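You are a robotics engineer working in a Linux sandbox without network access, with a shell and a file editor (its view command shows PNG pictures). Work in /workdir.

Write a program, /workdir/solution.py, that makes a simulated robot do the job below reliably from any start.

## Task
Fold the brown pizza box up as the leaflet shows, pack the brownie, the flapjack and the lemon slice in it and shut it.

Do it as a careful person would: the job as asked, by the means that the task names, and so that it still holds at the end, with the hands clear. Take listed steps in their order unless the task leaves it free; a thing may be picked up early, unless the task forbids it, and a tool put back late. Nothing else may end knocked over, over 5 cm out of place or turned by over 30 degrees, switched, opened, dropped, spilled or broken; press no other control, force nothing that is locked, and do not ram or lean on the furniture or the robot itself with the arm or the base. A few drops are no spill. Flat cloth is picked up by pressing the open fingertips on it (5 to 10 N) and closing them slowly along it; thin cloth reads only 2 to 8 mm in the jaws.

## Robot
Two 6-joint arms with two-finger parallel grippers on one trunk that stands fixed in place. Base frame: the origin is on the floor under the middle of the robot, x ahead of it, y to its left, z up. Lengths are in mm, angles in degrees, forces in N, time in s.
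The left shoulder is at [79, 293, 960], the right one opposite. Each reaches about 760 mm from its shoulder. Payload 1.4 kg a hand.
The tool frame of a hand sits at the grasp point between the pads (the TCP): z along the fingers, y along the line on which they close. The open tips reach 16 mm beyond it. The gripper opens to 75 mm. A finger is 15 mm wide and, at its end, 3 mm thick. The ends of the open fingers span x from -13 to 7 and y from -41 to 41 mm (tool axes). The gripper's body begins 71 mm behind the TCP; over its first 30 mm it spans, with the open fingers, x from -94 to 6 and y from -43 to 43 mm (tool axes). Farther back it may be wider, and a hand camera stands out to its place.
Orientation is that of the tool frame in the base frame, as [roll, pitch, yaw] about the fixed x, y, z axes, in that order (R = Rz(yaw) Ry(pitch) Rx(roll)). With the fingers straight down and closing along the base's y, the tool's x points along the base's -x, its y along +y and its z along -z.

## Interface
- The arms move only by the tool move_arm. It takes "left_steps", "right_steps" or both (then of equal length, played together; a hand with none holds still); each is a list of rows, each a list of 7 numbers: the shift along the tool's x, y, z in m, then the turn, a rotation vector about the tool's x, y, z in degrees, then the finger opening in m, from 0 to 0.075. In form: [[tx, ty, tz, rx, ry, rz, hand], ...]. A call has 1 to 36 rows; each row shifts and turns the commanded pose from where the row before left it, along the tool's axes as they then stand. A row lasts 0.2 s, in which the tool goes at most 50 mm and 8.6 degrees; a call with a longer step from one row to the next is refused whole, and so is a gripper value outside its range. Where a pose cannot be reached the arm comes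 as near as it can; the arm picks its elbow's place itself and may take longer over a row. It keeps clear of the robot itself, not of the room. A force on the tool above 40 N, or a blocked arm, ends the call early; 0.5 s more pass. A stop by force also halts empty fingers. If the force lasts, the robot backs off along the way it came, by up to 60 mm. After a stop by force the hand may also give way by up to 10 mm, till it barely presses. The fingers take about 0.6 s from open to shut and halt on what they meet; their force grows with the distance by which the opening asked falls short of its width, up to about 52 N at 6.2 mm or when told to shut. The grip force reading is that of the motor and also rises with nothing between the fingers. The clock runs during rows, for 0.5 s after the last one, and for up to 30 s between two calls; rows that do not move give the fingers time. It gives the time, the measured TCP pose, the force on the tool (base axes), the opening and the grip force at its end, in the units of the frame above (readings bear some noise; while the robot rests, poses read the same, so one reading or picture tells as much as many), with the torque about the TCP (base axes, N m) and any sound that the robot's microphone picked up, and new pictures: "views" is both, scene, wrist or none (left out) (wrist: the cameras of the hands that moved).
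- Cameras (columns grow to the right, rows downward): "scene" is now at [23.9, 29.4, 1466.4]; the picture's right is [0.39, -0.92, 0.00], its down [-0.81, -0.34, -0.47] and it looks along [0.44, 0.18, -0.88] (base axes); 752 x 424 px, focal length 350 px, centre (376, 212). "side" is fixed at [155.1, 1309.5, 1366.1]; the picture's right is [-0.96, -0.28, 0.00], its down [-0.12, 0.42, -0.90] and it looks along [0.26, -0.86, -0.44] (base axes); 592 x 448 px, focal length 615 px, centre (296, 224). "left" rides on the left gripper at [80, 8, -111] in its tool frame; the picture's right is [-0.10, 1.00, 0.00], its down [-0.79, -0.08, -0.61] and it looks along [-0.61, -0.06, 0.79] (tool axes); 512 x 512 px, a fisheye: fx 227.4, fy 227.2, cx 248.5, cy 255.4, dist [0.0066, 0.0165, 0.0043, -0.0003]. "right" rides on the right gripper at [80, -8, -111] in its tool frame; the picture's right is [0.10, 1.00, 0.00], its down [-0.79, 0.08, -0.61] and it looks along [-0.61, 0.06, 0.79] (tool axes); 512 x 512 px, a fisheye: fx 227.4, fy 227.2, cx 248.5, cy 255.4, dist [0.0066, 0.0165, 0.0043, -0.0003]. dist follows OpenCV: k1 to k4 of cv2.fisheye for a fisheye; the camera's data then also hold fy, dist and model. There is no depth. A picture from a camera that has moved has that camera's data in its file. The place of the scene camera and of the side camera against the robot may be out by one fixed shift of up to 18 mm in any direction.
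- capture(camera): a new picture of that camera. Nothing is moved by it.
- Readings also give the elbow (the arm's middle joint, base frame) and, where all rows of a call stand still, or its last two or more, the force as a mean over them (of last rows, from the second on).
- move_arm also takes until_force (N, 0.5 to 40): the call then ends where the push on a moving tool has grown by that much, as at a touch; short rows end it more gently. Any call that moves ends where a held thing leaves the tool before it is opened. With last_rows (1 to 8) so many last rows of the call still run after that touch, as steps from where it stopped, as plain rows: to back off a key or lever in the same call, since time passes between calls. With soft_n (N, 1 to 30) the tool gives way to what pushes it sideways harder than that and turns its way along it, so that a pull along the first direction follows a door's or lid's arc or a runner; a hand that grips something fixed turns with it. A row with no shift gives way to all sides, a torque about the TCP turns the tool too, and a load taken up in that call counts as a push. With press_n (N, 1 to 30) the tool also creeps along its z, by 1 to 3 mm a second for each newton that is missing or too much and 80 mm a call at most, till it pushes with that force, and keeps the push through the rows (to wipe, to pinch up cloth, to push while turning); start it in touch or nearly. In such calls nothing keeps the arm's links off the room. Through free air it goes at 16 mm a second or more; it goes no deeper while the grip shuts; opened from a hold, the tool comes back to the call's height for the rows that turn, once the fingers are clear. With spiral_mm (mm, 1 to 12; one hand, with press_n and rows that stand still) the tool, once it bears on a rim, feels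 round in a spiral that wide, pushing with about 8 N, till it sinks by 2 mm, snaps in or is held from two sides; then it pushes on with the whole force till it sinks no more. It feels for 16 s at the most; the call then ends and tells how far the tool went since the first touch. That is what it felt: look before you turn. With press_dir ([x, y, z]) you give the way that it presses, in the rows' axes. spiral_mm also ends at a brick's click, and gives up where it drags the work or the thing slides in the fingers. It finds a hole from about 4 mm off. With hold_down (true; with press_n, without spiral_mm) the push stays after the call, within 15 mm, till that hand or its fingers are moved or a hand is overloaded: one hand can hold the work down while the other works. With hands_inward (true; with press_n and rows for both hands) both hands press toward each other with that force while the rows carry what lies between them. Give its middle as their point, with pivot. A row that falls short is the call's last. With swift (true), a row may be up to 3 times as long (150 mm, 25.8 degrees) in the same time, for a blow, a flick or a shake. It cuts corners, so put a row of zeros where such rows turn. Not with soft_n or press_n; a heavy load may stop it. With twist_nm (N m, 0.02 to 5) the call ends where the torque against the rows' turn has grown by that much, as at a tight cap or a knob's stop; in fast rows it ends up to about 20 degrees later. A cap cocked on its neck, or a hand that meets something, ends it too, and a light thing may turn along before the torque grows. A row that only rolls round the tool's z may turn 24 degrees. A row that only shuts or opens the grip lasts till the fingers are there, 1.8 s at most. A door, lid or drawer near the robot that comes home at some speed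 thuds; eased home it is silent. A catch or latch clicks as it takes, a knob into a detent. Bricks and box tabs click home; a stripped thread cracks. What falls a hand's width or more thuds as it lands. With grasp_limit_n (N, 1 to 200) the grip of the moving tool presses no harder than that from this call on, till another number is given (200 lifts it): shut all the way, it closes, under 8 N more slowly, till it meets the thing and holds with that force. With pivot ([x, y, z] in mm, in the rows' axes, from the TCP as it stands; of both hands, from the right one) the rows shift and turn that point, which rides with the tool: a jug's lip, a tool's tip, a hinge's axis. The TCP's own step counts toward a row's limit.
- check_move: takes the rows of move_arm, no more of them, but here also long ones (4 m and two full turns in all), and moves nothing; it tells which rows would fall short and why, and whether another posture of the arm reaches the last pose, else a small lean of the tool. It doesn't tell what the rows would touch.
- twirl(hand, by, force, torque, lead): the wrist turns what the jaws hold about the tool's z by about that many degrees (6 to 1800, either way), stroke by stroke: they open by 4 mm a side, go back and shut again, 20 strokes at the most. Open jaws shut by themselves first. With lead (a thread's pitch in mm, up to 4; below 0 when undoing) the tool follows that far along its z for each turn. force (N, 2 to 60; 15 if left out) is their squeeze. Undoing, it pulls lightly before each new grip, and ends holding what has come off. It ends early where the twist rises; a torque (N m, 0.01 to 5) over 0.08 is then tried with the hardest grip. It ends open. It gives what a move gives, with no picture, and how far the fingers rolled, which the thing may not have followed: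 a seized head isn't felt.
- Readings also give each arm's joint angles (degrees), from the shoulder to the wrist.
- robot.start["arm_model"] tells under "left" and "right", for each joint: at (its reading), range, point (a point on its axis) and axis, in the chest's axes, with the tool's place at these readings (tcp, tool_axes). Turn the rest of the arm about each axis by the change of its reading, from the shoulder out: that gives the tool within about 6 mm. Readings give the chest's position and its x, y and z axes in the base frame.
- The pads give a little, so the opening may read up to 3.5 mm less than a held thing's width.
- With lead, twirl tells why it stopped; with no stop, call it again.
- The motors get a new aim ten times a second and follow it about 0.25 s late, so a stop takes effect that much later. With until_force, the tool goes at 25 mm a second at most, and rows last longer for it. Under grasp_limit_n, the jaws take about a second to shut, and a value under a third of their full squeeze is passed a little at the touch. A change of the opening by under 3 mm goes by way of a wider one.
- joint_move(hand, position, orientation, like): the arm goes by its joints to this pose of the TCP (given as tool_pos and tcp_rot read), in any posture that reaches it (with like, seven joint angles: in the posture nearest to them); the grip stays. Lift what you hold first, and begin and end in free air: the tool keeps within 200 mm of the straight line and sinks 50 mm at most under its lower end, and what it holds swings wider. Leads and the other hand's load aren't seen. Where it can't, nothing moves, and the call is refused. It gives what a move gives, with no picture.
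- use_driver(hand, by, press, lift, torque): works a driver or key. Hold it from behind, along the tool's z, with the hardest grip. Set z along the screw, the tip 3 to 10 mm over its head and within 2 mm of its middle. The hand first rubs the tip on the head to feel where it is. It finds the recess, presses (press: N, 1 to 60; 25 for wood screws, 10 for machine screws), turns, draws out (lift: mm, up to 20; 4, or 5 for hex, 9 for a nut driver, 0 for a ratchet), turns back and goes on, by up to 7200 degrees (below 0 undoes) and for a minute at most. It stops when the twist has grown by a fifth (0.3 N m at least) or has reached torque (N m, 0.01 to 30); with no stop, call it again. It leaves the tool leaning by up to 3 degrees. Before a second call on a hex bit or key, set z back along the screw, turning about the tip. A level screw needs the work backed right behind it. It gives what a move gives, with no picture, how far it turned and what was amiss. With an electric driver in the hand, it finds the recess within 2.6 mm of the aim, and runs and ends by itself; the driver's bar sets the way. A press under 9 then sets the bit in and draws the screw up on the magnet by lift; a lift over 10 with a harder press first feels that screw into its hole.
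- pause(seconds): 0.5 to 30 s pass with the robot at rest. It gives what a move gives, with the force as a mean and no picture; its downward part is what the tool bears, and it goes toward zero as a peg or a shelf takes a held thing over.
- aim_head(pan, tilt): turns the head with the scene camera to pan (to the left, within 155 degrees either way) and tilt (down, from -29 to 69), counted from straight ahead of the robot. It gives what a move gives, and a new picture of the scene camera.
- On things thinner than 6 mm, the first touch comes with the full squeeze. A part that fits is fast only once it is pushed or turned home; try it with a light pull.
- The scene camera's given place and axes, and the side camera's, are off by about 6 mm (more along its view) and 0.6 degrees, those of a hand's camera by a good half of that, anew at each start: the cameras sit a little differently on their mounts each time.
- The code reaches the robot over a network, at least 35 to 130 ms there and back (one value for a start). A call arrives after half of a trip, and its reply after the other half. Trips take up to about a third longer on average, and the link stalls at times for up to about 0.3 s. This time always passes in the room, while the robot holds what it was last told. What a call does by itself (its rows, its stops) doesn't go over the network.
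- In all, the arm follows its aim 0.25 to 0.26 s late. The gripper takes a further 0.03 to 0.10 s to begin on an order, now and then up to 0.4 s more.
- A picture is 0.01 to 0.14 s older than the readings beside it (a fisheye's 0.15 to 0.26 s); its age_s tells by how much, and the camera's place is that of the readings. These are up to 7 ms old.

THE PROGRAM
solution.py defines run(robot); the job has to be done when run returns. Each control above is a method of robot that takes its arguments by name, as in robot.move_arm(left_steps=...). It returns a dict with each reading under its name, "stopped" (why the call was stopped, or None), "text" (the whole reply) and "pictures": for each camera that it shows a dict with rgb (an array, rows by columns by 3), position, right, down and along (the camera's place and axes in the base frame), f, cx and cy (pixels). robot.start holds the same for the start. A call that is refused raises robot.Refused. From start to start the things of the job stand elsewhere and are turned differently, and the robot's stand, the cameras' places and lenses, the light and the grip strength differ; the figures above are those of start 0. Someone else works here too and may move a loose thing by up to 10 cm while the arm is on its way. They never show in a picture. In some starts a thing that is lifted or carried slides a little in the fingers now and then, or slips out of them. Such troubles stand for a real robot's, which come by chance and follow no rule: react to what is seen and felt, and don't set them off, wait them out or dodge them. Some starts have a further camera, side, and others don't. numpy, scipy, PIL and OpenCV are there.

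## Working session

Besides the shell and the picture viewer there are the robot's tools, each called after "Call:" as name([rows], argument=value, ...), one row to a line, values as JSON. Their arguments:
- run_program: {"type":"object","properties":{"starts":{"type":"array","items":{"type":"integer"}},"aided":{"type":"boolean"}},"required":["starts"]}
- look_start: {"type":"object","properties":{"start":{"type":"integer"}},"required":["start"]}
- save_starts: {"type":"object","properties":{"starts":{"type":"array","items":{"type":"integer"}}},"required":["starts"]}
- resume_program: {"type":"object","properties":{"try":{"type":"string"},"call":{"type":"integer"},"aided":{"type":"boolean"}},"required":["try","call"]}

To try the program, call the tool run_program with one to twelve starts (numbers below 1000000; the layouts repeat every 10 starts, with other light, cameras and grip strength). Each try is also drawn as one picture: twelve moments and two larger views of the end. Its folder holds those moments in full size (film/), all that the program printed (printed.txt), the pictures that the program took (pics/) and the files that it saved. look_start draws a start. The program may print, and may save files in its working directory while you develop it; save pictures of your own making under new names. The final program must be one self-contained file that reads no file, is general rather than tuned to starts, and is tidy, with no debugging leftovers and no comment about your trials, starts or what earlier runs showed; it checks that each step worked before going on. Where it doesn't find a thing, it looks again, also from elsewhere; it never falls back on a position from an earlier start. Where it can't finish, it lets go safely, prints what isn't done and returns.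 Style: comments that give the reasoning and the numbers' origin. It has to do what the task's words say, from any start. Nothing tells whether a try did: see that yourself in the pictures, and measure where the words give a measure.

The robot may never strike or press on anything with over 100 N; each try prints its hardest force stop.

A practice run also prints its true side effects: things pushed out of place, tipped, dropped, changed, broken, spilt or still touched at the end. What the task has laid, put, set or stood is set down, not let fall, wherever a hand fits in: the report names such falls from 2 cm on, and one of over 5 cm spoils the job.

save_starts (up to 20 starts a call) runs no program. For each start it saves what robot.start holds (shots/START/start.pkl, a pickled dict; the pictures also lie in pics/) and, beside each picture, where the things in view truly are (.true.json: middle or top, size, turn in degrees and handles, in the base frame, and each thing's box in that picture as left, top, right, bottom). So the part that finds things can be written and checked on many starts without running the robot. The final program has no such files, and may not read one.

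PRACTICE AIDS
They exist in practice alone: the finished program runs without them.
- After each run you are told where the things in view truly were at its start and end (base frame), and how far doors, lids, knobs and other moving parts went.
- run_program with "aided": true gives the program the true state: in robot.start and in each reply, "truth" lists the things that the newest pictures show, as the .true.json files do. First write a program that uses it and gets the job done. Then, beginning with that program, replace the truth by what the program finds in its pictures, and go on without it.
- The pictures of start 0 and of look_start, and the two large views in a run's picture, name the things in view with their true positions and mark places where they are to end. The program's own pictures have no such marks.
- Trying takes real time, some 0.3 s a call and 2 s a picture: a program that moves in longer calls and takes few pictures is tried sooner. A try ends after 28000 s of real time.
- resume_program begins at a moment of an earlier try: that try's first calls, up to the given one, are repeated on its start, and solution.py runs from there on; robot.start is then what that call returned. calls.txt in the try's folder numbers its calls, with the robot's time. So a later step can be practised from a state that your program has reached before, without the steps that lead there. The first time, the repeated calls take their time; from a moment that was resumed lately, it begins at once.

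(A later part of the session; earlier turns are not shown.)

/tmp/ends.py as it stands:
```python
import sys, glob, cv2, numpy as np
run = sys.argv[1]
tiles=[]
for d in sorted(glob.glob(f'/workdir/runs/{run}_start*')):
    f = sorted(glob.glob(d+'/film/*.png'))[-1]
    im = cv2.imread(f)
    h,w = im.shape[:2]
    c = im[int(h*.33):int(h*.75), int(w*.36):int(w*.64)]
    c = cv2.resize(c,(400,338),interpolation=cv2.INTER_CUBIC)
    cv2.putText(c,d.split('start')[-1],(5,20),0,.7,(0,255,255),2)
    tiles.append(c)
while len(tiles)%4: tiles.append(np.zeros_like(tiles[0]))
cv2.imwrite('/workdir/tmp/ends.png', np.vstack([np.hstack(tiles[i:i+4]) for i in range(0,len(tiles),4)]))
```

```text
truly, at the start (base frame, mm): brown pizza box middle [457.0, 251.0, 741.0], turned -16.0 degrees; brownie middle [398.0, -256.0, 750.0], turned -160.0 degrees; brown pizza box inside top [458.0, 253.0, 743.0], turned -16.0 degrees; flapjack middle [479.0, -40.0, 750.0], turned 124.0 degrees; lemon slice middle [634.0, -75.0, 750.0], turned -105.0 degrees; brown pizza box left front ear middle [309.0, 167.0, 741.0], turned to -0.0 degrees (shut 90.0, open 0.0); brown pizza box left side middle [344.0, 285.0, 741.0], turned to 0.0 degrees (shut 90.0, open 0.0); brown pizza box front wall middle [422.0, 133.0, 741.0], turned to -0.0 degrees (shut 90.0, open 0.0); brown pizza box wall top middle [414.0, 104.0, 741.0], turned to -0.0 degrees (shut 90.0, open 0.0); brown pizza box inner wall middle [405.0, 76.0, 741.0], turned to -0.0 degrees (shut 90.0, open 0.0); brown pizza box left back ear middle [379.0, 402.0, 741.0], turned to 0.0 degrees (shut 90.0, open 0.0); brown pizza box back wall middle [492.0, 369.0, 741.0], turned to -0.0 degrees (shut 90.0, open 0.0); brown pizza box right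 front ear middle [535.0, 100.0, 741.0], turned to -0.0 degrees (shut 90.0, open 0.0); brown pizza box right side middle [570.0, 218.0, 741.0], turned to 0.0 degrees (shut 90.0, open 0.0); brown pizza box right back ear middle [605.0, 335.0, 741.0], turned to 0.0 degrees (shut 90.0, open 0.0); brown pizza box left lid wing middle [423.0, 517.0, 741.0], turned to 0.0 degrees (shut 90.0, open 0.0)
truly, at the end (base frame, mm): brown pizza box middle [413.0, 82.0, 741.0], turned 5.0 degrees; brownie middle [400.0, 144.0, 753.0], turned 177.0 degrees; brown pizza box inside top [413.0, 84.0, 743.0], turned 5.0 degrees; flapjack middle [404.0, 100.0, 753.0], turned -180.0 degrees; lemon slice middle [404.0, 42.0, 753.0], turned -175.0 degrees; brown pizza box left back ear middle [343.0, 170.0, 768.0], turned to 89.5 degrees (shut 90.0, open 0.0); brown pizza box back wall middle [404.0, 179.0, 768.0], turned to 88.0 degrees (shut 90.0, open 0.0); brown pizza box right back ear middle [467.0, 181.0, 768.0], turned to 89.5 degrees (shut 90.0, open 0.0); brown pizza box lid middle [413.0, 89.0, 791.0], turned to 94.1 degrees (shut 90.0, open 0.0); brown pizza box left lid wing middle [326.0, 78.0, 770.0], turned to 89.2 degrees (shut 90.0, open 0.0); brown pizza box left side middle [322.0, 74.0, 768.0], turned to 89.6 degrees (shut 90.0, open 0.0); brown pizza box right lid wing middle [500.0, 94.0, 770.0], turned to 89.4 degrees (shut 90.0, open 0.0); brown pizza box right side middle [505.0, 90.0, 768.0], turned to 89.6 degrees (shut 90.0, open 0.0); brown pizza box wall top middle [422.0, -11.0, 795.0], turned to 80.5 degrees (shut 90.0, open 0.0); brown pizza box left front ear middle [360.0, -17.0, 768.0], turned to 89.6 degrees (shut 90.0, open 0.0); brown pizza box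 lid flap middle [421.0, -3.0, 766.0], turned to 85.8 degrees (shut 90.0, open 0.0)
truly, parts that move: brown pizza box left front ear turns from 90 (shut) to 0 (open) degrees: -0 at the start, -21.9 to 144.3 on the way, 89.6 at the end; brown pizza box left side turns from 90 (shut) to 0 (open) degrees: 0 at the start, 0 to 144.1 on the way, 89.6 at the end; brown pizza box front wall turns from 90 (shut) to 0 (open) degrees: -0 at the start, -0.5 to 90.6 on the way, 89.5 at the end; brown pizza box wall top turns from 90 (shut) to 0 (open) degrees: -0 at the start, -0.1 to 97.9 on the way, 80.5 at the end; brown pizza box inner wall turns from 90 (shut) to 0 (open) degrees: -0 at the start, -0 to 110.8 on the way, 98.7 at the end; brown pizza box left back ear turns from 90 (shut) to 0 (open) degrees: 0 at the start, -21.8 to 157 on the way, 89.5 at the end; brown pizza box back wall turns from 90 (shut) to 0 (open) degrees: -0 at the start, -1.7 to 90.5 on the way, 88 at the end; brown pizza box right front ear turns from 90 (shut) to 0 (open) degrees: -0 at the start, -19.7 to 148.4 on the way, 89.6 at the end
The box is folded, packed and shut.

start 509: the program ran to its end; ended at 1149 s after 512 calls; force stops 0; side effects: none; picture: runs/094_start509/film.png
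truly, at the start (base frame, mm): brown pizza box middle [522.0, 115.0, 741.0], turned 9.0 degrees; brownie middle [409.0, -139.0, 750.0], turned -82.0 degrees; brown pizza box inside top [521.0, 116.0, 743.0], turned 9.0 degrees; flapjack middle [564.0, -153.0, 750.0], turned -129.0 degrees; lemon slice middle [704.0, -135.0, 750.0], turned -87.0 degrees; brown pizza box left side middle [405.0, 96.0, 741.0], turned to 0.0 degrees (shut 90.0, open 0.0); brown pizza box left back ear middle [386.0, 217.0, 741.0], turned to 0.0 degrees (shut 90.0, open 0.0); brown pizza box left front ear middle [425.0, -25.0, 741.0], turned to -0.0 degrees (shut 90.0, open 0.0); brown pizza box left lid wing middle [376.0, 339.0, 741.0], turned to 0.0 degrees (shut 90.0, open 0.0); brown pizza box back wall middle [502.0, 236.0, 741.0], turned to -0.0 degrees (shut 90.0, open 0.0); brown pizza box front wall middle [542.0, -7.0, 741.0], turned to -0.0 degrees (shut 90.0, open 0.0); brown pizza box lid middle [483.0, 353.0, 741.0], turned to 0.0 degrees (shut 90.0, open 0.0); brown pizza box wall top middle [546.0, -36.0, 741.0], turned to -0.0 degrees (shut 90.0, open 0.0); brown pizza box inner wall middle [551.0, -65.0, 741.0], turned to -0.0 degrees (shut 90.0, open 0.0); brown pizza box right side middle [638.0, 134.0, 741.0], turned to 0.0 degrees (shut 90.0, open 0.0); brown pizza box right back ear middle [619.0, 255.0, 741.0], turned to 0.0 degrees (shut 90.0, open 0.0)
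truly, at the end (base frame, mm): brown pizza box middle [431.0, 86.0, 741.0], turned 5.0 degrees; brownie middle [424.0, 147.0, 753.0], turned -1.0 degrees; brown pizza box inside top [431.0, 88.0, 743.0], turned 5.0 degrees; flapjack middle [427.0, 106.0, 753.0], turned 179.0 degrees; lemon slice middle [427.0, 48.0, 753.0], turned -174.0 degrees; brown pizza box left back ear middle [361.0, 174.0, 768.0], turned to 89.6 degrees (shut 90.0, open 0.0); brown pizza box back wall middle [423.0, 183.0, 768.0], turned to 89.2 degrees (shut 90.0, open 0.0); brown pizza box right back ear middle [485.0, 184.0, 768.0], turned to 89.6 degrees (shut 90.0, open 0.0); brown pizza box lid middle [430.0, 92.0, 791.0], turned to 92.9 degrees (shut 90.0, open 0.0); brown pizza box left lid wing middle [344.0, 82.0, 770.0], turned to 89.2 degrees (shut 90.0, open 0.0); brown pizza box left side middle [339.0, 78.0, 768.0], turned to 89.5 degrees (shut 90.0, open 0.0); brown pizza box right lid wing middle [518.0, 96.0, 770.0], turned to 89.1 degrees (shut 90.0, open 0.0); brown pizza box right side middle [522.0, 94.0, 768.0], turned to 89.5 degrees (shut 90.0, open 0.0); brown pizza box wall top middle [439.0, -7.0, 795.0], turned to 80.4 degrees (shut 90.0, open 0.0); brown pizza box left front ear middle [377.0, -12.0, 768.0], turned to 89.6 degrees (shut 90.0, open 0.0); brown pizza box lid flap middle [438.0, 1.0, 766.0], turned to 87.2 degrees (shut 90.0, open 0.0)
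truly, parts that move: brown pizza box left side turns from 90 (shut) to 0 (open) degrees: 0 at the start, 0 to 140.3 on the way, 89.5 at the end; brown pizza box left back ear turns from 90 (shut) to 0 (open) degrees: 0 at the start, -11.7 to 155.7 on the way, 89.6 at the end; brown pizza box left front ear turns from 90 (shut) to 0 (open) degrees: -0 at the start, -11.8 to 150.6 on the way, 89.6 at the end; brown pizza box left lid wing turns from 90 (shut) to 0 (open) degrees: 0 at the start, -0.3 to 150.8 on the way, 89.2 at the end; brown pizza box back wall turns from 90 (shut) to 0 (open) degrees: -0 at the start, -1.1 to 90.5 on the way, 89.2 at the end; brown pizza box front wall turns from 90 (shut) to 0 (open) degrees: -0 at the start, -0.1 to 90.8 on the way, 89.5 at the end; brown pizza box lid turns from 90 (shut) to 0 (open) degrees: 0 at the start, -2 to 92.9 on the way, 92.9 at the end; brown pizza box wall top turns from 90 (shut) to 0 (open) degrees: -0 at the start, -0.3 to 97.4 on the way, 80.4 at the end
packing the brownie: a move was cut short: stopped in row 8 (right hand): the held thing left the tool; the commanded pose is now the measured one
The box is folded, packed and shut.

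start 510: the program ran to its end; ended at 1104 s after 487 calls; force stops 0; side effects: none; picture: runs/094_start510/film.png
truly, at the start (base frame, mm): brown pizza box middle [458.0, 228.0, 741.0], turned -4.0 degrees; brownie middle [405.0, -169.0, 750.0], turned -7.0 degrees; brown pizza box inside top [458.0, 230.0, 743.0], turned -4.0 degrees; flapjack middle [408.0, -67.0, 750.0], turned -80.0 degrees; lemon slice middle [685.0, -142.0, 750.0], turned 64.0 degrees; brown pizza box left front ear middle [332.0, 114.0, 741.0], turned to -0.0 degrees (shut 90.0, open 0.0); brown pizza box left side middle [340.0, 236.0, 741.0], turned to 0.0 degrees (shut 90.0, open 0.0); brown pizza box front wall middle [450.0, 105.0, 741.0], turned to -0.0 degrees (shut 90.0, open 0.0); brown pizza box wall top middle [448.0, 75.0, 741.0], turned to -0.0 degrees (shut 90.0, open 0.0); brown pizza box inner wall middle [446.0, 46.0, 741.0], turned to -0.0 degrees (shut 90.0, open 0.0); brown pizza box left back ear middle [348.0, 358.0, 741.0], turned to 0.0 degrees (shut 90.0, open 0.0); brown pizza box right front ear middle [567.0, 98.0, 741.0], turned to -0.0 degrees (shut 90.0, open 0.0); brown pizza box back wall middle [466.0, 351.0, 741.0], turned to -0.0 degrees (shut 90.0, open 0.0); brown pizza box right side middle [576.0, 220.0, 741.0], turned to 0.0 degrees (shut 90.0, open 0.0); brown pizza box right back ear middle [584.0, 342.0, 741.0], turned to 0.0 degrees (shut 90.0, open 0.0); brown pizza box left lid wing middle [367.0, 480.0, 741.0], turned to 0.0 degrees (shut 90.0, open 0.0)
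truly, at the end (base frame, mm): brown pizza box middle [415.0, 81.0, 741.0], turned 6.0 degrees; brownie middle [404.0, 143.0, 753.0], turned 1.0 degrees; brown pizza box inside top [415.0, 83.0, 743.0], turned 6.0 degrees; flapjack middle [409.0, 99.0, 753.0], turned -177.0 degrees; lemon slice middle [409.0, 41.0, 753.0], turned 6.0 degrees; brown pizza box left back ear middle [343.0, 167.0, 768.0], turned to 89.5 degrees (shut 90.0, open 0.0); brown pizza box back wall middle [405.0, 178.0, 768.0], turned to 89.0 degrees (shut 90.0, open 0.0); brown pizza box right back ear middle [467.0, 181.0, 768.0], turned to 89.5 degrees (shut 90.0, open 0.0); brown pizza box lid middle [415.0, 87.0, 791.0], turned to 93.1 degrees (shut 90.0, open 0.0); brown pizza box left lid wing middle [328.0, 75.0, 770.0], turned to 90.1 degrees (shut 90.0, open 0.0); brown pizza box left side middle [324.0, 71.0, 768.0], turned to 89.5 degrees (shut 90.0, open 0.0); brown pizza box right lid wing middle [501.0, 94.0, 770.0], turned to 89.6 degrees (shut 90.0, open 0.0); brown pizza box right side middle [506.0, 91.0, 768.0], turned to 89.5 degrees (shut 90.0, open 0.0); brown pizza box wall top middle [425.0, -12.0, 795.0], turned to 80.3 degrees (shut 90.0, open 0.0); brown pizza box left front ear middle [363.0, -18.0, 768.0], turned to 89.6 degrees (shut 90.0, open 0.0); brown pizza box lid flap middle [424.0, -4.0, 766.0], turned to 87.0 degrees (shut 90.0, open 0.0)
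truly, parts that move: brown pizza box left front ear turns from 90 (shut) to 0 (open) degrees: -0 at the start, -24.7 to 146.8 on the way, 89.6 at the end; brown pizza box left side turns from 90 (shut) to 0 (open) degrees: 0 at the start, 0 to 145.1 on the way, 89.5 at the end; brown pizza box front wall turns from 90 (shut) to 0 (open) degrees: -0 at the start, -0.1 to 90.6 on the way, 89.6 at the end; brown pizza box wall top turns from 90 (shut) to 0 (open) degrees: -0 at the start, -0.2 to 97.8 on the way, 80.3 at the end; brown pizza box inner wall turns from 90 (shut) to 0 (open) degrees: -0 at the start, -0 to 107.7 on the way, 98.8 at the end; brown pizza box left back ear turns from 90 (shut) to 0 (open) degrees: 0 at the start, -24.7 to 154.3 on the way, 89.5 at the end; brown pizza box right front ear turns from 90 (shut) to 0 (open) degrees: -0 at the start, -17.2 to 148.1 on the way, 89.6 at the end; brown pizza box back wall turns from 90 (shut) to 0 (open) degrees: -0 at the start, -2.5 to 90.5 on the way, 89 at the end
moving the flapjack aside: the fingers did not get the flapjack across its width
The box is folded, packed and shut.

start 518: the program ran to its end; ended at 1133 s after 500 calls; force stops 0; side effects: none; picture: runs/094_start518/film.png
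truly, at the start (base frame, mm): brown pizza box middle [457.0, 251.0, 741.0], turned -16.0 degrees; brownie middle [398.0, -256.0, 750.0], turned -160.0 degrees; brown pizza box inside top [457.0, 253.0, 743.0], turned -16.0 degrees; flapjack middle [479.0, -40.0, 750.0], turned 124.0 degrees; lemon slice middle [634.0, -75.0, 750.0], turned -105.0 degrees; brown pizza box left front ear middle [309.0, 167.0, 741.0], turned to -0.0 degrees (shut 90.0, open 0.0); brown pizza box left side middle [344.0, 285.0, 741.0], turned to 0.0 degrees (shut 90.0, open 0.0); brown pizza box front wall middle [422.0, 133.0, 741.0], turned to -0.0 degrees (shut 90.0, open 0.0); brown pizza box wall top middle [414.0, 105.0, 741.0], turned to -0.0 degrees (shut 90.0, open 0.0); brown pizza box inner wall middle [405.0, 76.0, 741.0], turned to -0.0 degrees (shut 90.0, open 0.0); brown pizza box left back ear middle [379.0, 402.0, 741.0], turned to 0.0 degrees (shut 90.0, open 0.0); brown pizza box right front ear middle [535.0, 100.0, 741.0], turned to -0.0 degrees (shut 90.0, open 0.0); brown pizza box back wall middle [492.0, 370.0, 741.0], turned to -0.0 degrees (shut 90.0, open 0.0); brown pizza box right side middle [570.0, 218.0, 741.0], turned to 0.0 degrees (shut 90.0, open 0.0); brown pizza box right back ear middle [605.0, 335.0, 741.0], turned to 0.0 degrees (shut 90.0, open 0.0); brown pizza box left lid wing middle [423.0, 517.0, 741.0], turned to 0.0 degrees (shut 90.0, open 0.0)
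truly, at the end (base frame, mm): brown pizza box middle [415.0, 86.0, 741.0], turned 5.0 degrees; brownie middle [398.0, 148.0, 753.0], turned -174.0 degrees; brown pizza box inside top [415.0, 88.0, 743.0], turned 5.0 degrees; flapjack middle [409.0, 105.0, 753.0], turned -178.0 degrees; lemon slice middle [406.0, 46.0, 753.0], turned -174.0 degrees; brown pizza box left back ear middle [344.0, 174.0, 768.0], turned to 89.5 degrees (shut 90.0, open 0.0); brown pizza box back wall middle [406.0, 183.0, 768.0], turned to 88.7 degrees (shut 90.0, open 0.0); brown pizza box right back ear middle [469.0, 185.0, 768.0], turned to 89.5 degrees (shut 90.0, open 0.0); brown pizza box lid middle [414.0, 92.0, 791.0], turned to 93.4 degrees (shut 90.0, open 0.0); brown pizza box left lid wing middle [328.0, 82.0, 770.0], turned to 89.5 degrees (shut 90.0, open 0.0); brown pizza box left side middle [323.0, 78.0, 768.0], turned to 89.5 degrees (shut 90.0, open 0.0); brown pizza box right lid wing middle [502.0, 97.0, 770.0], turned to 88.6 degrees (shut 90.0, open 0.0); brown pizza box right side middle [506.0, 94.0, 768.0], turned to 89.5 degrees (shut 90.0, open 0.0); brown pizza box wall top middle [423.0, -7.0, 795.0], turned to 83.5 degrees (shut 90.0, open 0.0); brown pizza box left front ear middle [361.0, -12.0, 768.0], turned to 89.6 degrees (shut 90.0, open 0.0); brown pizza box lid flap middle [422.0, 1.0, 766.0], turned to 86.6 degrees (shut 90.0, open 0.0)
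truly, parts that move: brown pizza box left front ear turns from 90 (shut) to 0 (open) degrees: -0 at the start, -24.4 to 151.2 on the way, 89.6 at the end; brown pizza box left side turns from 90 (shut) to 0 (open) degrees: 0 at the start, 0 to 145 on the way, 89.5 at the end; brown pizza box front wall turns from 90 (shut) to 0 (open) degrees: -0 at the start, -0 to 90.6 on the way, 89.5 at the end; brown pizza box wall top turns from 90 (shut) to 0 (open) degrees: -0 at the start, -0.2 to 97.6 on the way, 83.5 at the end; brown pizza box inner wall turns from 90 (shut) to 0 (open) degrees: -0 at the start, -0 to 109.4 on the way, 95.7 at the end; brown pizza box left back ear turns from 90 (shut) to 0 (open) degrees: 0 at the start, -24.4 to 155.3 on the way, 89.5 at the end; brown pizza box right front ear turns from 90 (shut) to 0 (open) degrees: -0 at the start, -18.2 to 150 on the way, 89.6 at the end; brown pizza box back wall turns from 90 (shut) to 0 (open) degrees: -0 at the start, -0.9 to 90.5 on the way, 88.7 at the end
The box is folded, packed and shut.
```

```bash
cd /workdir && cmp solution.py solution_094.py && echo same; python3 /tmp/ends.py 094; ls -la tmp/ends.png; cat runs/094_start503/printed.txt; grep -n "stopped\|force" runs/094_start503/calls.txt | head -20; head -60 runs/094_start503/calls.txt
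```

```text
same
-rw-r--r-- 1 agent agent 1200347 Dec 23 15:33 tmp/ends.png
find the box: the hand cameras do not find the flat box
sliding the box: a move was cut short: stopped in row 13 (right hand): the force on the tool passed its limit at 40 N (the readings are from after the stop); the commanded pose is now the measured one
packing the lemon slice: a move was cut short: stopped in row 8 (right hand): the held thing left the tool; the commanded pose is now the measured one
The box is folded, packed and shut.
1 2.6 s move_arm
2 4.1 s aim_head
3 5.1 s move_arm
4 5.1 s capture
5 8.6 s move_arm
6 8.6 s capture
7 11.7 s move_arm
8 11.7 s capture
9 16.3 s move_arm
10 16.4 s capture
11 19.6 s move_arm
12 23.9 s move_arm
13 23.9 s capture
14 26.8 s move_arm
15 26.8 s capture
16 31.3 s move_arm
17 31.3 s capture
18 35.8 s move_arm
19 35.8 s capture
20 39.4 s move_arm
21 39.5 s capture
22 42.5 s move_arm
23 42.5 s capture
24 47.2 s move_arm
25 47.2 s capture
26 50.5 s move_arm
27 54.8 s move_arm
28 54.9 s capture
29 57.6 s move_arm
30 57.7 s capture
31 62.0 s move_arm
32 62.1 s capture
33 66.5 s move_arm
34 66.6 s capture
35 70.0 s move_arm
36 70.1 s capture
37 73.3 s move_arm
38 73.4 s capture
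39 77.9 s move_arm
40 78.0 s capture
41 81.2 s move_arm
42 85.1 s move_arm
43 85.2 s capture
44 87.9 s move_arm
45 88.0 s capture
46 92.3 s move_arm
47 92.4 s capture
48 96.8 s move_arm
49 96.8 s capture
50 98.3 s move_arm
51 99.3 s aim_head
52 100.3 s move_arm
53 100.3 s capture
54 103.8 s move_arm
55 103.8 s capture
56 106.8 s move_arm
57 106.9 s capture
58 111.5 s move_arm
59 111.5 s capture
60 114.7 s move_arm
```

View /workdir/tmp/ends.png

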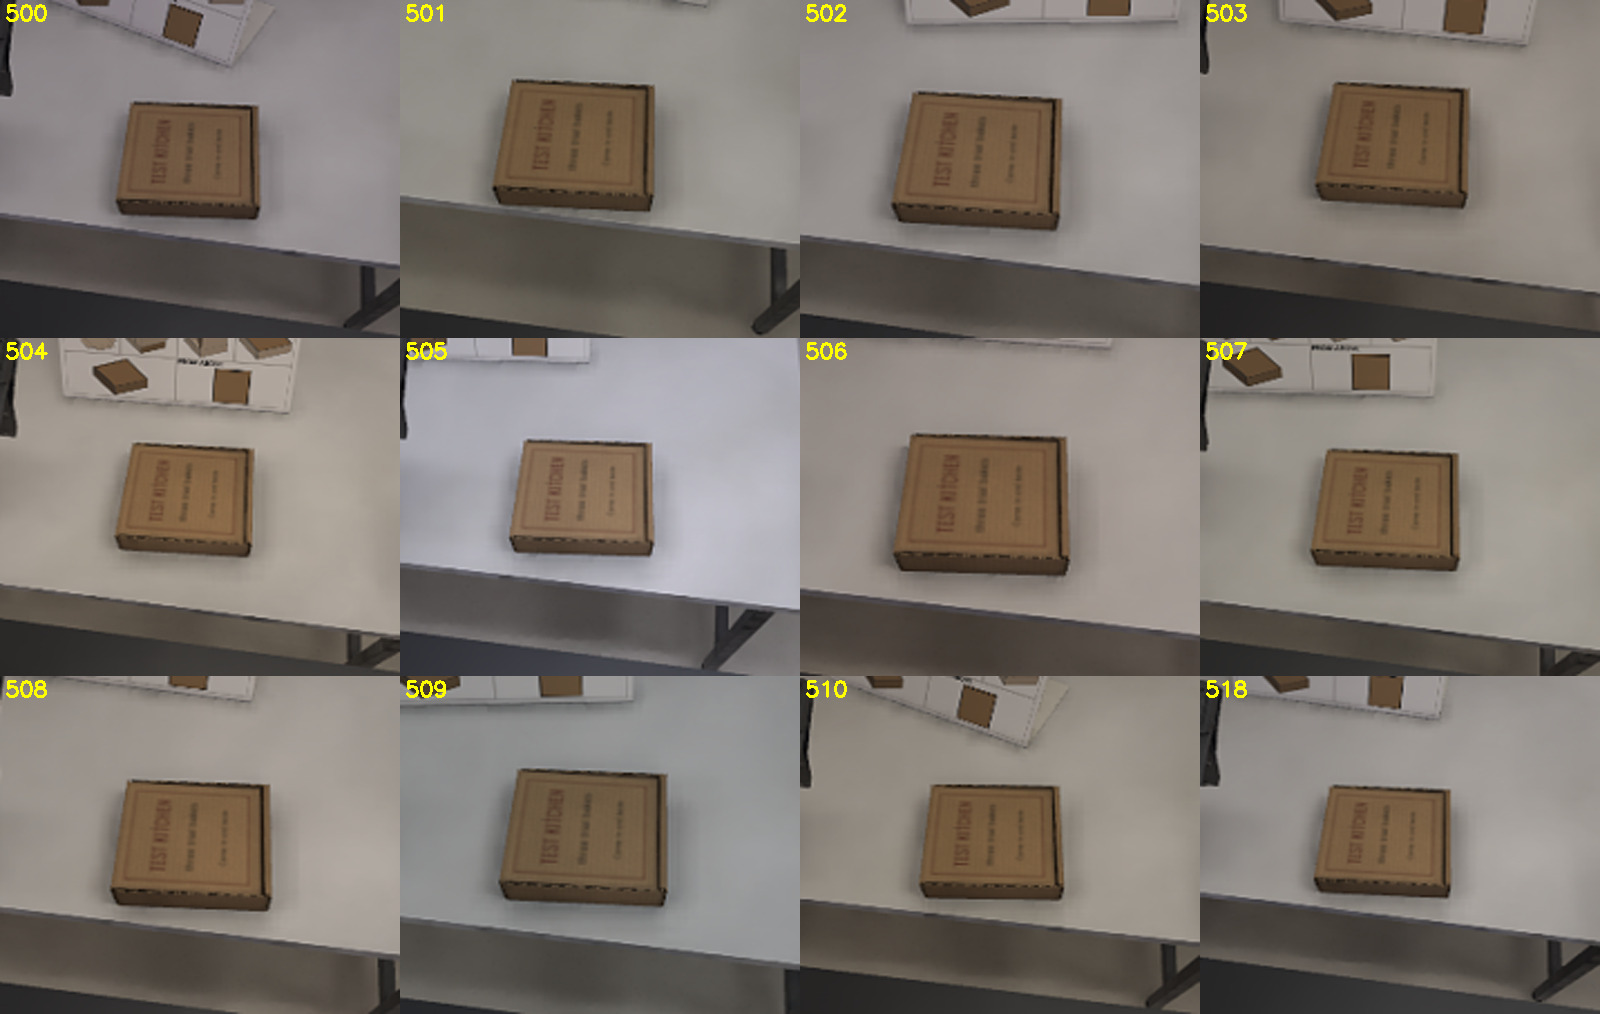

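View /workdir/runs/094_start503/film.png

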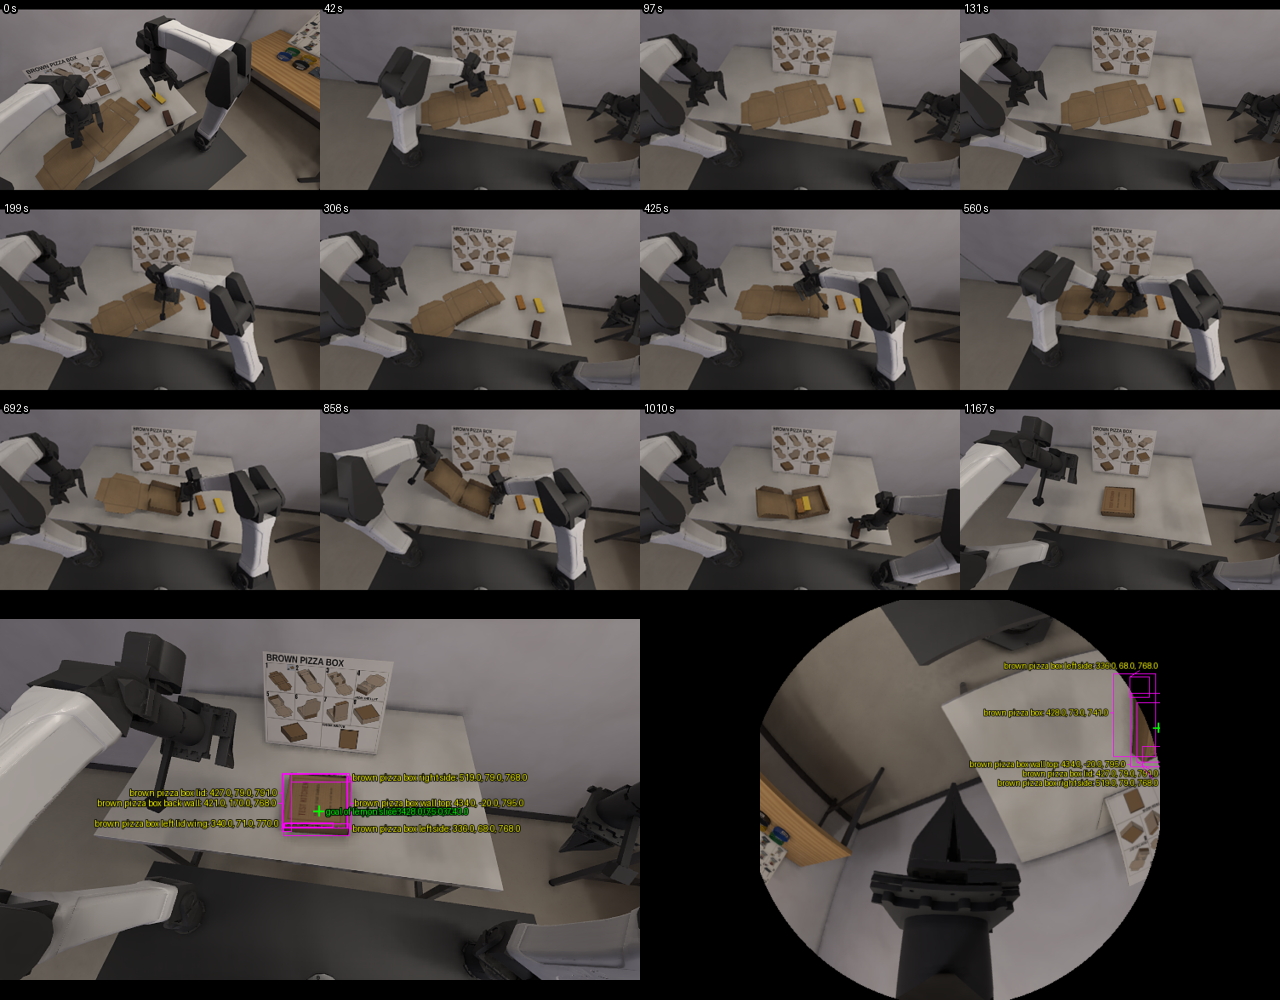

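```bash
cd /workdir && grep -niE "trial|\btry [0-9]|start [0-9]|earlier run|debug|TODO|truth|aided|open\(|pickle|imwrite|\.save\(|import " solution.py; echo ---; grep -n "print(" solution.py; echo ---; sed -n 1,40p solution.py; echo ---; sed -n 60,110p runs/094_start503/calls.txt | tr '\n' ';'; echo; grep -n "def place_blank" -A75 solution.py
```

```text
21:import copy
22:import re
24:import cv2
25:import numpy as np
26:from scipy.ndimage import gaussian_filter, map_coordinates
27:from scipy.optimize import least_squares
28:from scipy.spatial import ConvexHull
29:from scipy.spatial.transform import Rotation
---
1068:                print('drawing back:', why)
1076:            print('%s: %s' % (what, why))
1893:def footprint(box):
1923:            span, clear = 76, self.box.angles['front'] < 80 or apart(patch(place, 44, 100), footprint(self.box)) > spare
2104:        keep_out = np.concatenate([footprint(Box(*place)) for place in places])
2262:                spot = self.free_spot(name, footprint(self.box), True)
2315:            print('Not done:', '; '.join(what for what, _, _ in STEPS[k:]))
2317:    print('The box is folded, packed and shut.')
---
"""Folds the flat pizza box as its leaflet shows, packs the three cakes in it and shuts it.

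The order is the leaflet's: sides up, ears in, front wall up and rolled over till its tabs click, back wall and
lid up, the lid's wings and flap in; then the cakes go in and the lid is shut. Three things shape the program.

The arms are soft and read some degrees wrong. So each hand first looks at the flat blank, whose shape is known,
from several postures, which gives that arm's faults (Eyes.survey). A force is made by ordering the joints past
a pose by as much as they give under it (Arm.order).

The card springs back. A crease is elastic for about 11 degrees, then yields at about 245 N mm, and comes back
by about 55 degrees when it is let go. A flap that is to stand square is therefore bent to about 150 degrees and
held there for 8 to 10 s. The force on a flap is that moment over the fingers' distance from the crease.

Things may slip or be moved. After each step a model of the box with all its creases is fitted to a new picture,
and the step is done again until the picture shows that it has worked (Eyes.insist).

Lengths are in mm, angles in degrees, forces in N. The box is light, so it is slid to where each fold can be
reached. Those places (x, y, yaw), and the hands' leans there, follow from the arms' geometry: they leave the
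joints room to their limits, and the hands room to each other.
"""
import copy
import re

import cv2
import numpy as np
from scipy.ndimage import gaussian_filter, map_coordinates
from scipy.optimize import least_squares
from scipy.spatial import ConvexHull
from scipy.spatial.transform import Rotation

HANDS = ('left', 'right')
SIDE = {'left': 1.0, 'right': -1.0}
UP = np.array([0.0, 0.0, 1.0])
TABLE = 740.0      # the height of the table's top


class Failed(Exception):
    """A step did not work. The hands draw back, and a look decides what is done next."""


---
60 114.7 s move_arm;61 118.8 s move_arm;62 118.9 s capture;63 121.7 s move_arm;64 121.7 s capture;65 126.1 s move_arm;66 126.2 s capture;67 130.6 s move_arm;68 130.7 s capture;69 133.6 s move_arm;70 134.5 s move_arm;71 134.6 s capture;72 139.9 s move_arm;73 140.0 s capture;74 142.8 s move_arm;75 146.3 s move_arm;76 148.5 s move_arm;77 152.4 s move_arm;78 154.2 s move_arm;79 154.2 s capture;80 157.2 s move_arm;81 158.1 s move_arm;82 158.2 s capture;83 161.1 s move_arm;84 161.2 s capture;85 164.2 s move_arm;86 164.3 s capture;87 168.9 s move_arm;88 168.9 s capture;89 172.3 s move_arm;90 172.4 s capture;91 174.8 s move_arm;92 174.8 s capture;93 177.8 s move_arm;94 177.9 s capture;95 182.2 s move_arm;96 182.2 s capture;97 187.6 s move_arm;98 192.2 s move_arm;99 192.2 s capture;100 195.0 s move_arm;101 195.1 s capture;102 199.5 s move_arm;103 199.5 s capture;104 202.5 s move_arm;105 202.6 s capture;106 204.8 s move_arm;107 204.8 s capture;108 207.6 s move_arm;109 207.7 s capture;110 211.9 s move_arm;
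1287:    def place_blank(self):
1288-        """The second survey is made where the folding will be done, so the arms are known best there."""
1289-        self.bring(*self.sides_place())
1290-        self.survey(POSTURES)
1291-
1292-    def fold_sides(self):
1293-        """Leaflet step 2. The ears will draw the sides the last few degrees in."""
1294-        # For each side: the hand, where along the side it works and which way round; then the other hand's pin.
1295-        for name, how in (('side-', ('right', -72, 1, ('left', (8, -72), 27, -27, -23))),
1296-                          ('side+', ('left', 70, -1, ('right', (-2, 70), 28, -3, -95)))):
1297-            def step():
1298-                self.bring(*self.sides_place())
1299-                self.raise_side(name, *how)
1300-            self.insist('raising a side', lambda: self.box.angles[name] > 82, step, lambda: self.look(name))
1301-
1302-    def push_ear(self, hand, name, roll):
1303-        """Sweeps an upright ear round to 143 degrees with the back of one finger, near the ear's far end."""
1304-        (C, A, O, N), until = crease(self.box, name), 143
1305-        C = C + A * (TABLE + 20 - C[2]) / A[2]
1306-        sweep = [C + 50 * turn(A * t) @ O + 40 * UP for t in (-30, 30, 90, 145)]
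1307-        R = hand_axes(hand, C, self.least_lean(hand, sweep, roll), 0, roll)
1308-        outer = -np.sign(R[:, 1] @ N)
1309-        # The pushing finger's edges, at its end and at the ear's top; it thickens by 0.27 mm a mm.
1310-        corners = [R @ vec(7, outer * y, -h) for h in (0, 28) for y in (15, 18 + 0.27 * h)]
1311-
1312-        def way(angle, force=0.0, z=0.0, **more):
1313-            d = turn(A * angle) @ O
1314-            n = np.cross(A, d)
1315-            r = np.interp(angle, (30, 90), (48, 43))
1316-            p = C + r * d - (max(n @ c for c in corners) + FACE) * n - (d @ corners[0]) * d
1317-            return Way(p + z * UP, R, 30, push=force * n, **more)
1318-        first = self.box.angles[name] - 16
1319-        self.move(**{hand: [way(first, z=50, free=True), way(first, z=40)]})
1320-        self.settle(hand, within=2)
1321-        swing = [way(t, np.clip((t - first - 12) / 8, 0, 1.8)) for t in np.linspace(first + 10, until, 19)]
1322-        self.move(**{hand: [way(first, speed=15)] + swing})
1323-        self.call('pause', seconds=8)
1324-        self.move(**{hand: [way(until - 25, 1), way(95), way(65), way(65, z=55)]})
1325-
1326-    def stand_corner(self, hand, name, roll):
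1327-        """Folding an ear pushes its side outward; a push on their corner stands it up again."""
1328-        C, A, O, N = crease(self.box, name)
1329-        inward = unit(N * (1, 1, 0))
1330-        p = C + A * (TABLE + 20 - C[2]) / A[2] + 16 * UP - 6 * O - 7 * inward
1331-        R = hand_axes(hand, p, self.least_lean(hand, [p - 35 * inward + 45 * UP, p + 45 * UP], roll), 0, roll)
1332-        # The fingers come down 35 mm outside, which clears a side that has been pushed down to 50 degrees.
1333-        self.move(**{hand: [Way(p - 35 * inward + 40 * UP, R, 0, free=True), Way(p - 35 * inward, R, speed=15),
1334-                            Way(p, R, speed=8), Way(p + 5 * inward, R, push=3.5 * inward)]}, rest=4)
1335-        self.move(**{hand: [Way(p - 15 * inward, R), Way(p - 15 * inward + 45 * UP, R)]})
1336-
1337-    def fold_ears(self):
1338-        """Leaflet step 3. An ear that stands within 15 degrees of square is brought in by its wall."""
1339-        # For each end: the hand, its roll at either ear, the other hand's pin, and where the check looks from.
1340-        # The check looks from the box's other end: from straight above, an ear is only a line.
1341-        for end, hand, rolls, pin, y in (('back ear', 'left', (-75, -100), ('right', (0, -82), 27), -60),
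1342-                                         ('front ear', 'right', (90, 100), ('left', (0, 75), 20), 25)):
1343-            def amiss():
1344-                angles = self.box.angles
1345-                return [(s, roll) for s, roll in zip('+-', rolls) if angles[end + s] < 75 or angles['side' + s] < 80]
1346-
1347-            def step():
1348-                self.bring(*EARS_PLACE)
1349-                self.hold(*pin, press=19, gap=70)
1350-                for s, roll in amiss():
1351-                    if self.box.angles[end + s] < 75:
1352-                        self.push_ear(hand, end + s, roll)
1353-                    self.stand_corner(hand, end + s, roll)
1354-                    self.box.angles.update({end + s: 88, 'side' + s: 85})
1355-                self.park(hand)
1356-                self.unpin()
1357-            # A front wall that has been up before hides its ears, and keeps them in.
1358-            ears = [end + s for s in '+-'] if self.box.angles['front'] + self.curl() < 30 else []
1359-            self.insist('folding the ears in', lambda: not amiss(), step, lambda: self.look(*ears, y=y))
1360-
1361-    def clicks(self):
1362-        """How many of the front wall's two tabs have been heard to go home."""
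```

```bash
cd /workdir && grep -n "hand cameras do not find" -B60 -A12 solution.py; grep -n "def slide" -A50 solution.py
```

```text
917-            if self.arms[hand].solve(p, R)[1] > 14:
918-                break
919-            p = p - 8 * outward(hand, p)
920-        return Way(p, R, 75, speed=45, free=True)
921-
922-    def find_blank(self):
923-        """The flat blank in the scene camera's picture. The head turns only if it is not there."""
924-        for turned in (None, (25, 55), (-10, 55), (8, 45)):
925-            if turned:
926-                self.call('aim_head', pan=turned[0], tilt=turned[1])
927-                self.scene = None
928-            view = self.scene_view()
929-            # The search covers all of the table that the arms reach: x from 260 to 700, y from -170 to 470.
930-            blank, score = search(Box(480, 150, 0), view, vec(220, 320), np.arange(-60, 61, 5))
931-            if score > 0.35:
932-                return refine(blank, [view], {'place': (20, 20, 10)}, (4, 2, 1.5)), view
933-        raise Failed('the flat box is nowhere to be seen')
934-
935-    def sight(self, hand, way):
936-        """Looks at the blank from one posture and notes where that puts the camera and the fingers."""
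937-        arm = self.arms[hand]
938-        self.move(**{hand: way}, rest=2)
939-        view = self.hand_view(hand)
940-        tip = tip_offset(view, *view.tool, arm.opening)
941-        if tip is not None:
942-            self.tips[hand].append(tip)
943-        fits = []
944-        # The blank's straight edges lie so close together that a fit may settle on the wrong ones: two starts are tried.
945-        for blank in (self.box, search(self.box, view, vec(75, 75), np.arange(-12, 13, 3))[0]):
946-            seen = copy.copy(view)
947-            info = fit_camera(seen, blank, 20, 6, (22, 14, 8, 5, 3))
948-            hits, count = agreement(blank, [seen])
949-            if info is not None and hits > 0.62 * count:
950-                fits.append((hits / count, info, (blank.local(seen.p), blank.R.T @ seen.R)))
951-        if fits:
952-            _, info, pose = max(fits, key=lambda fit: fit[0])
953-            # A picture's own scatter (half a pixel), and what the arm's model cannot follow.
954-            spread = np.linalg.inv(info) * 0.25 + np.diag(vec(0.4, 0.4, 0.4, 0.1, 0.1, 0.1) ** 2)
955-            self.sightings.append((hand, arm.q.copy(), arm.way.copy(), view.mount, len(self.places) - 1,
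956-                                   pose, np.linalg.inv(np.linalg.cholesky(spread))))
957-
958-    def survey(self, postures):
959-        """Each hand looks at the flat blank, whose shape is known, from several postures. That gives the
960-        arms' faults, and then the scene camera's. It counts only if the blank lay still meanwhile."""
961-        self.park(*HANDS)
962-        self.box = self.find_blank()[0]
963-        for _ in range(3):
964-            self.places.append(self.box.place)
965-            old = len(self.sightings)
966-            for hand, s in SIDE.items():
967-                for x, y, z, out, aside, roll in postures:
968-                    self.sight(hand, self.look_way(hand, self.box.at(0, 0, z) + (x, s * y, 0), out, s * aside, s * roll))
969-                p, R = self.arms[hand].aim
970-                self.move(**{hand: [Way(p + 40 * UP, R), self.park_way(hand)]})
971-            self.box, view = self.find_blank()
972-            if self.box.distance(self.places[-1]) > 9:      # 4 pixels of the scene camera
973-                del self.sightings[old:]
974-            elif all(sum(s[0] == h for s in self.sightings) > 1 and self.tips[h] for h in HANDS):
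975-                break
976-        else:
977:            raise Failed('the hand cameras do not find the flat box')
978-        self.places = calibrate(self.arms, self.places, self.sightings)
979-        for hand, arm in self.arms.items():
980-            # The pads' rounded ends reach 2 mm beyond the corner that the camera sees.
981-            arm.fingers = np.median(self.tips[hand], 0) + 2 * UP
982-            arm.aim = arm.pose(arm.aim_q + PLAY * arm.way)
983-        self.box.place = self.places[-1]
984-        if fit_camera(view, self.box, 15, 0.8, (12, 6, 3, 2)) is not None:
985-            self.scene = view.p, view.R
986-        self.edge, self.end = table_edges(view)
987-
988-    def get_ready(self):
989-        """From this pose of the head the scene camera sees the whole of the table that is in reach."""
1141:    def slide(self, goal):
1142-        """Both hands press on the card with 8 N and draw the box to a place. The pads grip card better than card
1143-        grips the table; the drag, 0.45 of the press, is added to the push so that the soft arms keep up."""
1144-        start, press = self.box.place, 8.0
1145-        goal = goal + np.clip(0.25 * (goal - start), -5, 5)      # the box lags the soft arms by up to 5 mm
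1146-        boxes = [Box(*place) for place in np.linspace(start, goal, int(self.box.distance(goal) / 8) + 2)]
1147-        hover, come, drag, leave = {}, {}, {}, {}
1148-        # The farther apart the hands, the better they turn it: the right one is on the front flap while that lies flat.
1149-        near = (-40, -170) if self.box.angles['front'] + self.curl() < 15 else (-25, -55)
1150-        for hand, spot in (('left', (8, 128, FACE)), ('right', (*near, FACE))):
1151-            points = [b.at(*spot) for b in boxes]
1152-            lean = self.least_lean(hand, [p + 80 * UP for p in points])
1153-            axes = [hand_axes(hand, p, lean) for p in points]
1154-            points = [p + lowest(R) * UP for p, R in zip(points, axes)]
1155-            hover[hand] = Way(points[0] + 80 * UP, axes[0], 0, free=True)
1156-            come[hand] = [Way(points[0] + 8 * UP, axes[0], speed=20), Way(points[0], axes[0], speed=4),
1157-                          Way(points[0], axes[0], push=-press * UP)]
1158-            drag[hand] = [Way(p, R, push=press * (0.45 * unit(p - o) - UP)) for p, o, R in zip(points[1:], points, axes[1:])]
1159-            drag[hand].append(Way(points[-1], axes[-1], push=-press * UP))
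1160-            leave[hand] = [Way(points[-1], axes[-1]), Way(points[-1] + 90 * UP, axes[-1])]
1161-        self.move(**hover, rest=2)
1162-        self.confirm('left')
1163-        self.move(**come)
1164-        self.move(**drag, rest=2)
1165-        self.box.place = goal
1166-        self.move(**leave)
1167-        self.park('right')
1168-
1169-    def bring(self, *goal, within=12):
1170-        """Slides the box till a look shows it at a place."""
1171-        self.insist('sliding the box', lambda: self.box.distance(goal) < within, lambda: self.slide(vec(*goal)), self.look)
1172-
1173-    def hold(self, hand, spot, out, aside=0.0, roll=0.0, press=16.0, gap=0.0, loose=True):
1174-        """Pins the box to the table with the fingers' ends, at a spot of its floor. If it has lain `loose` since the
1175-        last look, the hand's camera first makes sure that it is still there."""
1176-        p = self.box.at(*spot, FACE)
1177-        R = hand_axes(hand, p, out, aside, roll)
1178-        p = p + lowest(R, gap) * UP
1179-        self.move(**{hand: Way(p + 85 * UP, R, gap, free=True)}, rest=2)
1180-        if loose:
1181-            self.confirm(hand)
1182-        self.pin = hand, p, R, press
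1183-        self.move(**{hand: [Way(p + 8 * UP, R, speed=25), Way(p, R, speed=4), Way(p, R, push=-press * UP)]})
1184-
1185-    def brace(self, force):
1186-        """The pinning hand's order for taking a sideways force as well."""
1187-        hand, p, R, press = self.pin
1188-        return {hand: Way(p, R, push=force - press * UP)}
1189-
1190-    def unpin(self):
1191-        """Takes the pinning hand off the box."""
```

```bash
cd /workdir && sed -n 986,1010p solution.py; sed -n 1040,1085p solution.py; ls runs/094_start503/pics | head -50 | tr '\n' ' '; grep -n "def tip_offset" -A45 solution.py; sed -n 2290,2317p solution.py
```

```text
        self.edge, self.end = table_edges(view)

    def get_ready(self):
        """From this pose of the head the scene camera sees the whole of the table that is in reach."""
        self.park(*HANDS)
        self.call('aim_head', pan=8, tilt=58)
        self.scene = None
        self.survey(POSTURES[:3])

    def fit_box(self, views, unsure=()):
        """The box as the pictures show it, or None. `unsure` are creases that may stand at any angle."""
        best, most, angles = None, 0, self.box.angles
        # Till the roll holds them, standing sides may have been pushed outward, though not flat.
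        least = {n: 51 for n in ('side+', 'side-') if angles[n] > 40 and angles['front'] < 80}
        unsure = {**least, **dict.fromkeys(unsure, 0)}
        rock = {'rock': 3.0} if angles['rock'] else {}
        # Someone may have moved it by 10 cm, so it is looked for that far round.
        found = search(self.box, views[0], vec(130, 130), np.arange(-24, 25, 4))[0]
        sure = [k for k in range(len(PANELS)) if not any(k in family(name) for name in unsure)]
        for box in [found] if self.box.distance(found.place) < 8 else [self.box, found]:
            box = refine(box, views, {'place': (10, 10, 5), **rock}, (8, 4), sure)
            for name in unsure:
                box = scan(box, views, name, unsure[name])
            # The roll holds the sides; till then they may give, as the back and the lid do after it. Folded ears stay.
            loose = ('back', 'lid') if box.angles['front'] > 80 else [
        seen = self.seen_in(self.hand_view(hand))
        if self.box.distance(seen.place) > 15:
            self.box = seen
            raise Failed('the box has been moved')
        return seen

    def put_down(self):
        """Sets down what the hands hold up, before they let go of it."""

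    def draw_back(self, hand):
        """Lets go and rises clear of the box, toward the hand's own shoulder."""
        arm = self.arms[hand]
        p, R = arm.pose()
        if np.linalg.norm(p - self.park_way(hand).p) < 20:
            return
        if arm.opening > arm.gap + 1:
            self.release(hand, Way(p, R, min(arm.opening + 30, 75)), grasp_limit_n=200)
        rise = [Way(p + z * UP - 0.2 * z * outward(hand, p), R, speed=20) for z in range(20, 121, 20)]
        self.move(**{hand: [w for w in rise if w.p[2] < TABLE + 220 and arm.solve(w.p, R)[1] > 5] + [self.park_way(hand)]})

    def withdraw(self):
        """Takes both hands safely off the work. Where one is in the other's way, that one goes on the second round."""
        hands = HANDS[::-1] if self.pin and self.pin[0] == HANDS[0] else HANDS      # one that holds the box down goes last
        self.pin = None
        for step, *hand in [(self.put_down,)] + [(self.draw_back, hand) for hand in hands * 2]:
            try:
                step(*hand)
            except self.mishaps as why:
                print('drawing back:', why)

    def attempt(self, what, step):
        """Whether a step runs to its end. If it does not, the hands are drawn back."""
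        try:
            step()
            return True
        except self.mishaps as why:
            print('%s: %s' % (what, why))
            self.withdraw()
            return False

    def insist(self, what, done, step, check, tries=6):
        """Does a step, looks, and does it again until the look shows that it has worked."""
        for _ in range(tries):
            if done():
                return
            self.attempt(what, step)
000_left.json 000_left.png 000_right.json 000_right.png 000_scene.json 000_scene.png 000_side.json 000_side.png 002_scene.json 002_scene.png 004_scene.json 004_scene.png 006_left.json 006_left.png 009_left.json 009_left.png 011_left.json 011_left.png 015_right.json 015_right.png 018_right.json 018_right.png 020_right.json 020_right.png 023_scene.json 023_scene.png 025_left.json 025_left.png 028_left.json 028_left.png 030_left.json 030_left.png 034_right.json 034_right.png 037_right.json 037_right.png 039_right.json 039_right.png 042_scene.json 042_scene.png 044_left.json 044_left.png 047_left.json 047_left.png 049_left.json 049_left.png 053_right.json 053_right.png 056_right.json 056_right.png 820:def tip_offset(view, p, R, gap):
821-    """How far the fingers' ends lie from where the camera's data put them (tool axes), or None.
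822-    Of each end the camera sees the corner at x = 7."""
823-    half = gap / 2 + 1.5
824-    guesses = [view.pixels(p + R @ vec(7, s * half, 16)) for s in (-1, 1)]
825-    ends = [finger_end(view, guess) for guess in guesses]
826-    # Both are off alike, unless one has merged with something dark. 15 pixels allow for a camera 18 mm too near or far.
827-    if any(end is None for end in ends) or np.linalg.norm(np.diff(np.subtract(ends, guesses), axis=0)) > 15:
828-        return None
829-    rays = [view.ray(*end) for end in ends]
830-    far = np.linalg.lstsq(np.c_[-rays[0], rays[1]], 2 * half * R[:, 1], rcond=None)[0]
831-    return R.T @ (view.p + (far[0] * rays[0] + far[1] * rays[1]) / 2 - p) - vec(7, 0, 16)
832-
833-
834-# How far an arm's faults may be expected to go: joint zeros, base, camera (degrees and mm).
835-FAULT_SIZE = vec(1.5, 1.5, 1.5, 2.5, 2, 2.5, 6, 6, 6, 1, 1, 1, 4, 4, 4, 1, 1, 2)
836-
837-
838-def calibrate(arms, places, sightings):
839-    """Fits both arms' faults, and the places where the blank has lain, to the hand cameras' views of it."""
840-    def misfit(x):
841-        boxes, out = [Box(*place) for place in x[36:].reshape(-1, 3)], []
842-        for hand, q, way, (lens_p, lens_R), k, (p_in_box, R_in_box), weight in sightings:
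843-            p, R = arms[hand].mount(q, way, x[:18] if hand == 'left' else x[18:36])
844-            out.append(weight @ np.r_[p + R @ lens_p - boxes[k].at(*p_in_box), turn_of(R @ lens_R @ (boxes[k].R @ R_in_box).T)])
845-        return np.r_[np.ravel(out), x[:36] / np.tile(FAULT_SIZE, 2), (x[36:] - np.ravel(places)) / 30]
846-
847-    start = np.r_[arms['left'].fault, arms['right'].fault, np.ravel(places)]
848-    fit = least_squares(misfit, start, loss='soft_l1', f_scale=2, ftol=1e-4)
849-    arms['left'].fault, arms['right'].fault = fit.x[:18], fit.x[18:36]
850-    return list(fit.x[36:].reshape(-1, 3))
851-
852-
853-# ---------------------------------------------------------------- looking about
854-
855-def heading(deg):
856-    """The level direction so many degrees to the left of straight ahead."""
857-    return vec(cosd(deg), sind(deg), 0)
858-
859-
860-def outward(hand, p):
861-    """The level direction from a hand's shoulder to p."""
862-    return unit((np.asarray(p) - (60, 300 * SIDE[hand], 0)) * (1, 1, 0))
863-
864-
865-def hand_axes(hand, p, out=0.0, aside=0.0, roll=0.0):
            if len(self.packed) == len(CAKES):
                return
        raise Failed('the %s keeps falling' % name)


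# ---------------------------------------------------------------- the job

# Each step with the number of goes that it gets; those with one go repeat their own parts till they have worked.
STEPS = (('find the box', Packer.get_ready, 3),
         ('make room for folding', Packer.clear_cakes, 3),
         ('slide the flat box into reach', Packer.place_blank, 3),
         ('fold the sides up', Packer.fold_sides, 1),
         ('fold the ears in', Packer.fold_ears, 1),
         ('roll the front wall over the ears', Packer.fold_front, 1),
         ('raise the back wall and the lid', Packer.raise_back, 1),
         ("fold in the lid's wings and flap", Packer.fold_lid_edges, 1),
         ('pack the cakes', Packer.pack, 1),
         ('shut the lid', Packer.shut, 1))


def run(robot):
    """Does the steps in their order. If one cannot be finished, the hands let go and what is left is printed."""
    job = Packer(robot)
    for k, (what, step, goes) in enumerate(STEPS):
        if not any(job.attempt(what, lambda: step(job)) for _ in range(goes)):
            print('Not done:', '; '.join(what for what, _, _ in STEPS[k:]))
            return
    print('The box is folded, packed and shut.')
```

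```bash
cd /workdir && python3 - <<'E'
import glob, cv2, numpy as np, os
fs = sorted(glob.glob('runs/094_start503/pics/*.png'))[:36]
ims=[]
for f in fs:
    im=cv2.imread(f); im=cv2.resize(im,(266,266 if im.shape[0]==im.shape[1] else 150))
    c=np.zeros((266,266,3),np.uint8); c[:im.shape[0]]=im
    cv2.putText(c,os.path.basename(f)[:-4],(2,14),0,0.5,(0,255,255),1); ims.append(c)
while len(ims)%6: ims.append(np.zeros_like(ims[0]))
cv2.imwrite('tmp/s503.png',np.vstack([np.hstack(ims[i:i+6]) for i in range(0,len(ims),6)]))
E
```

```text
(no output)
```

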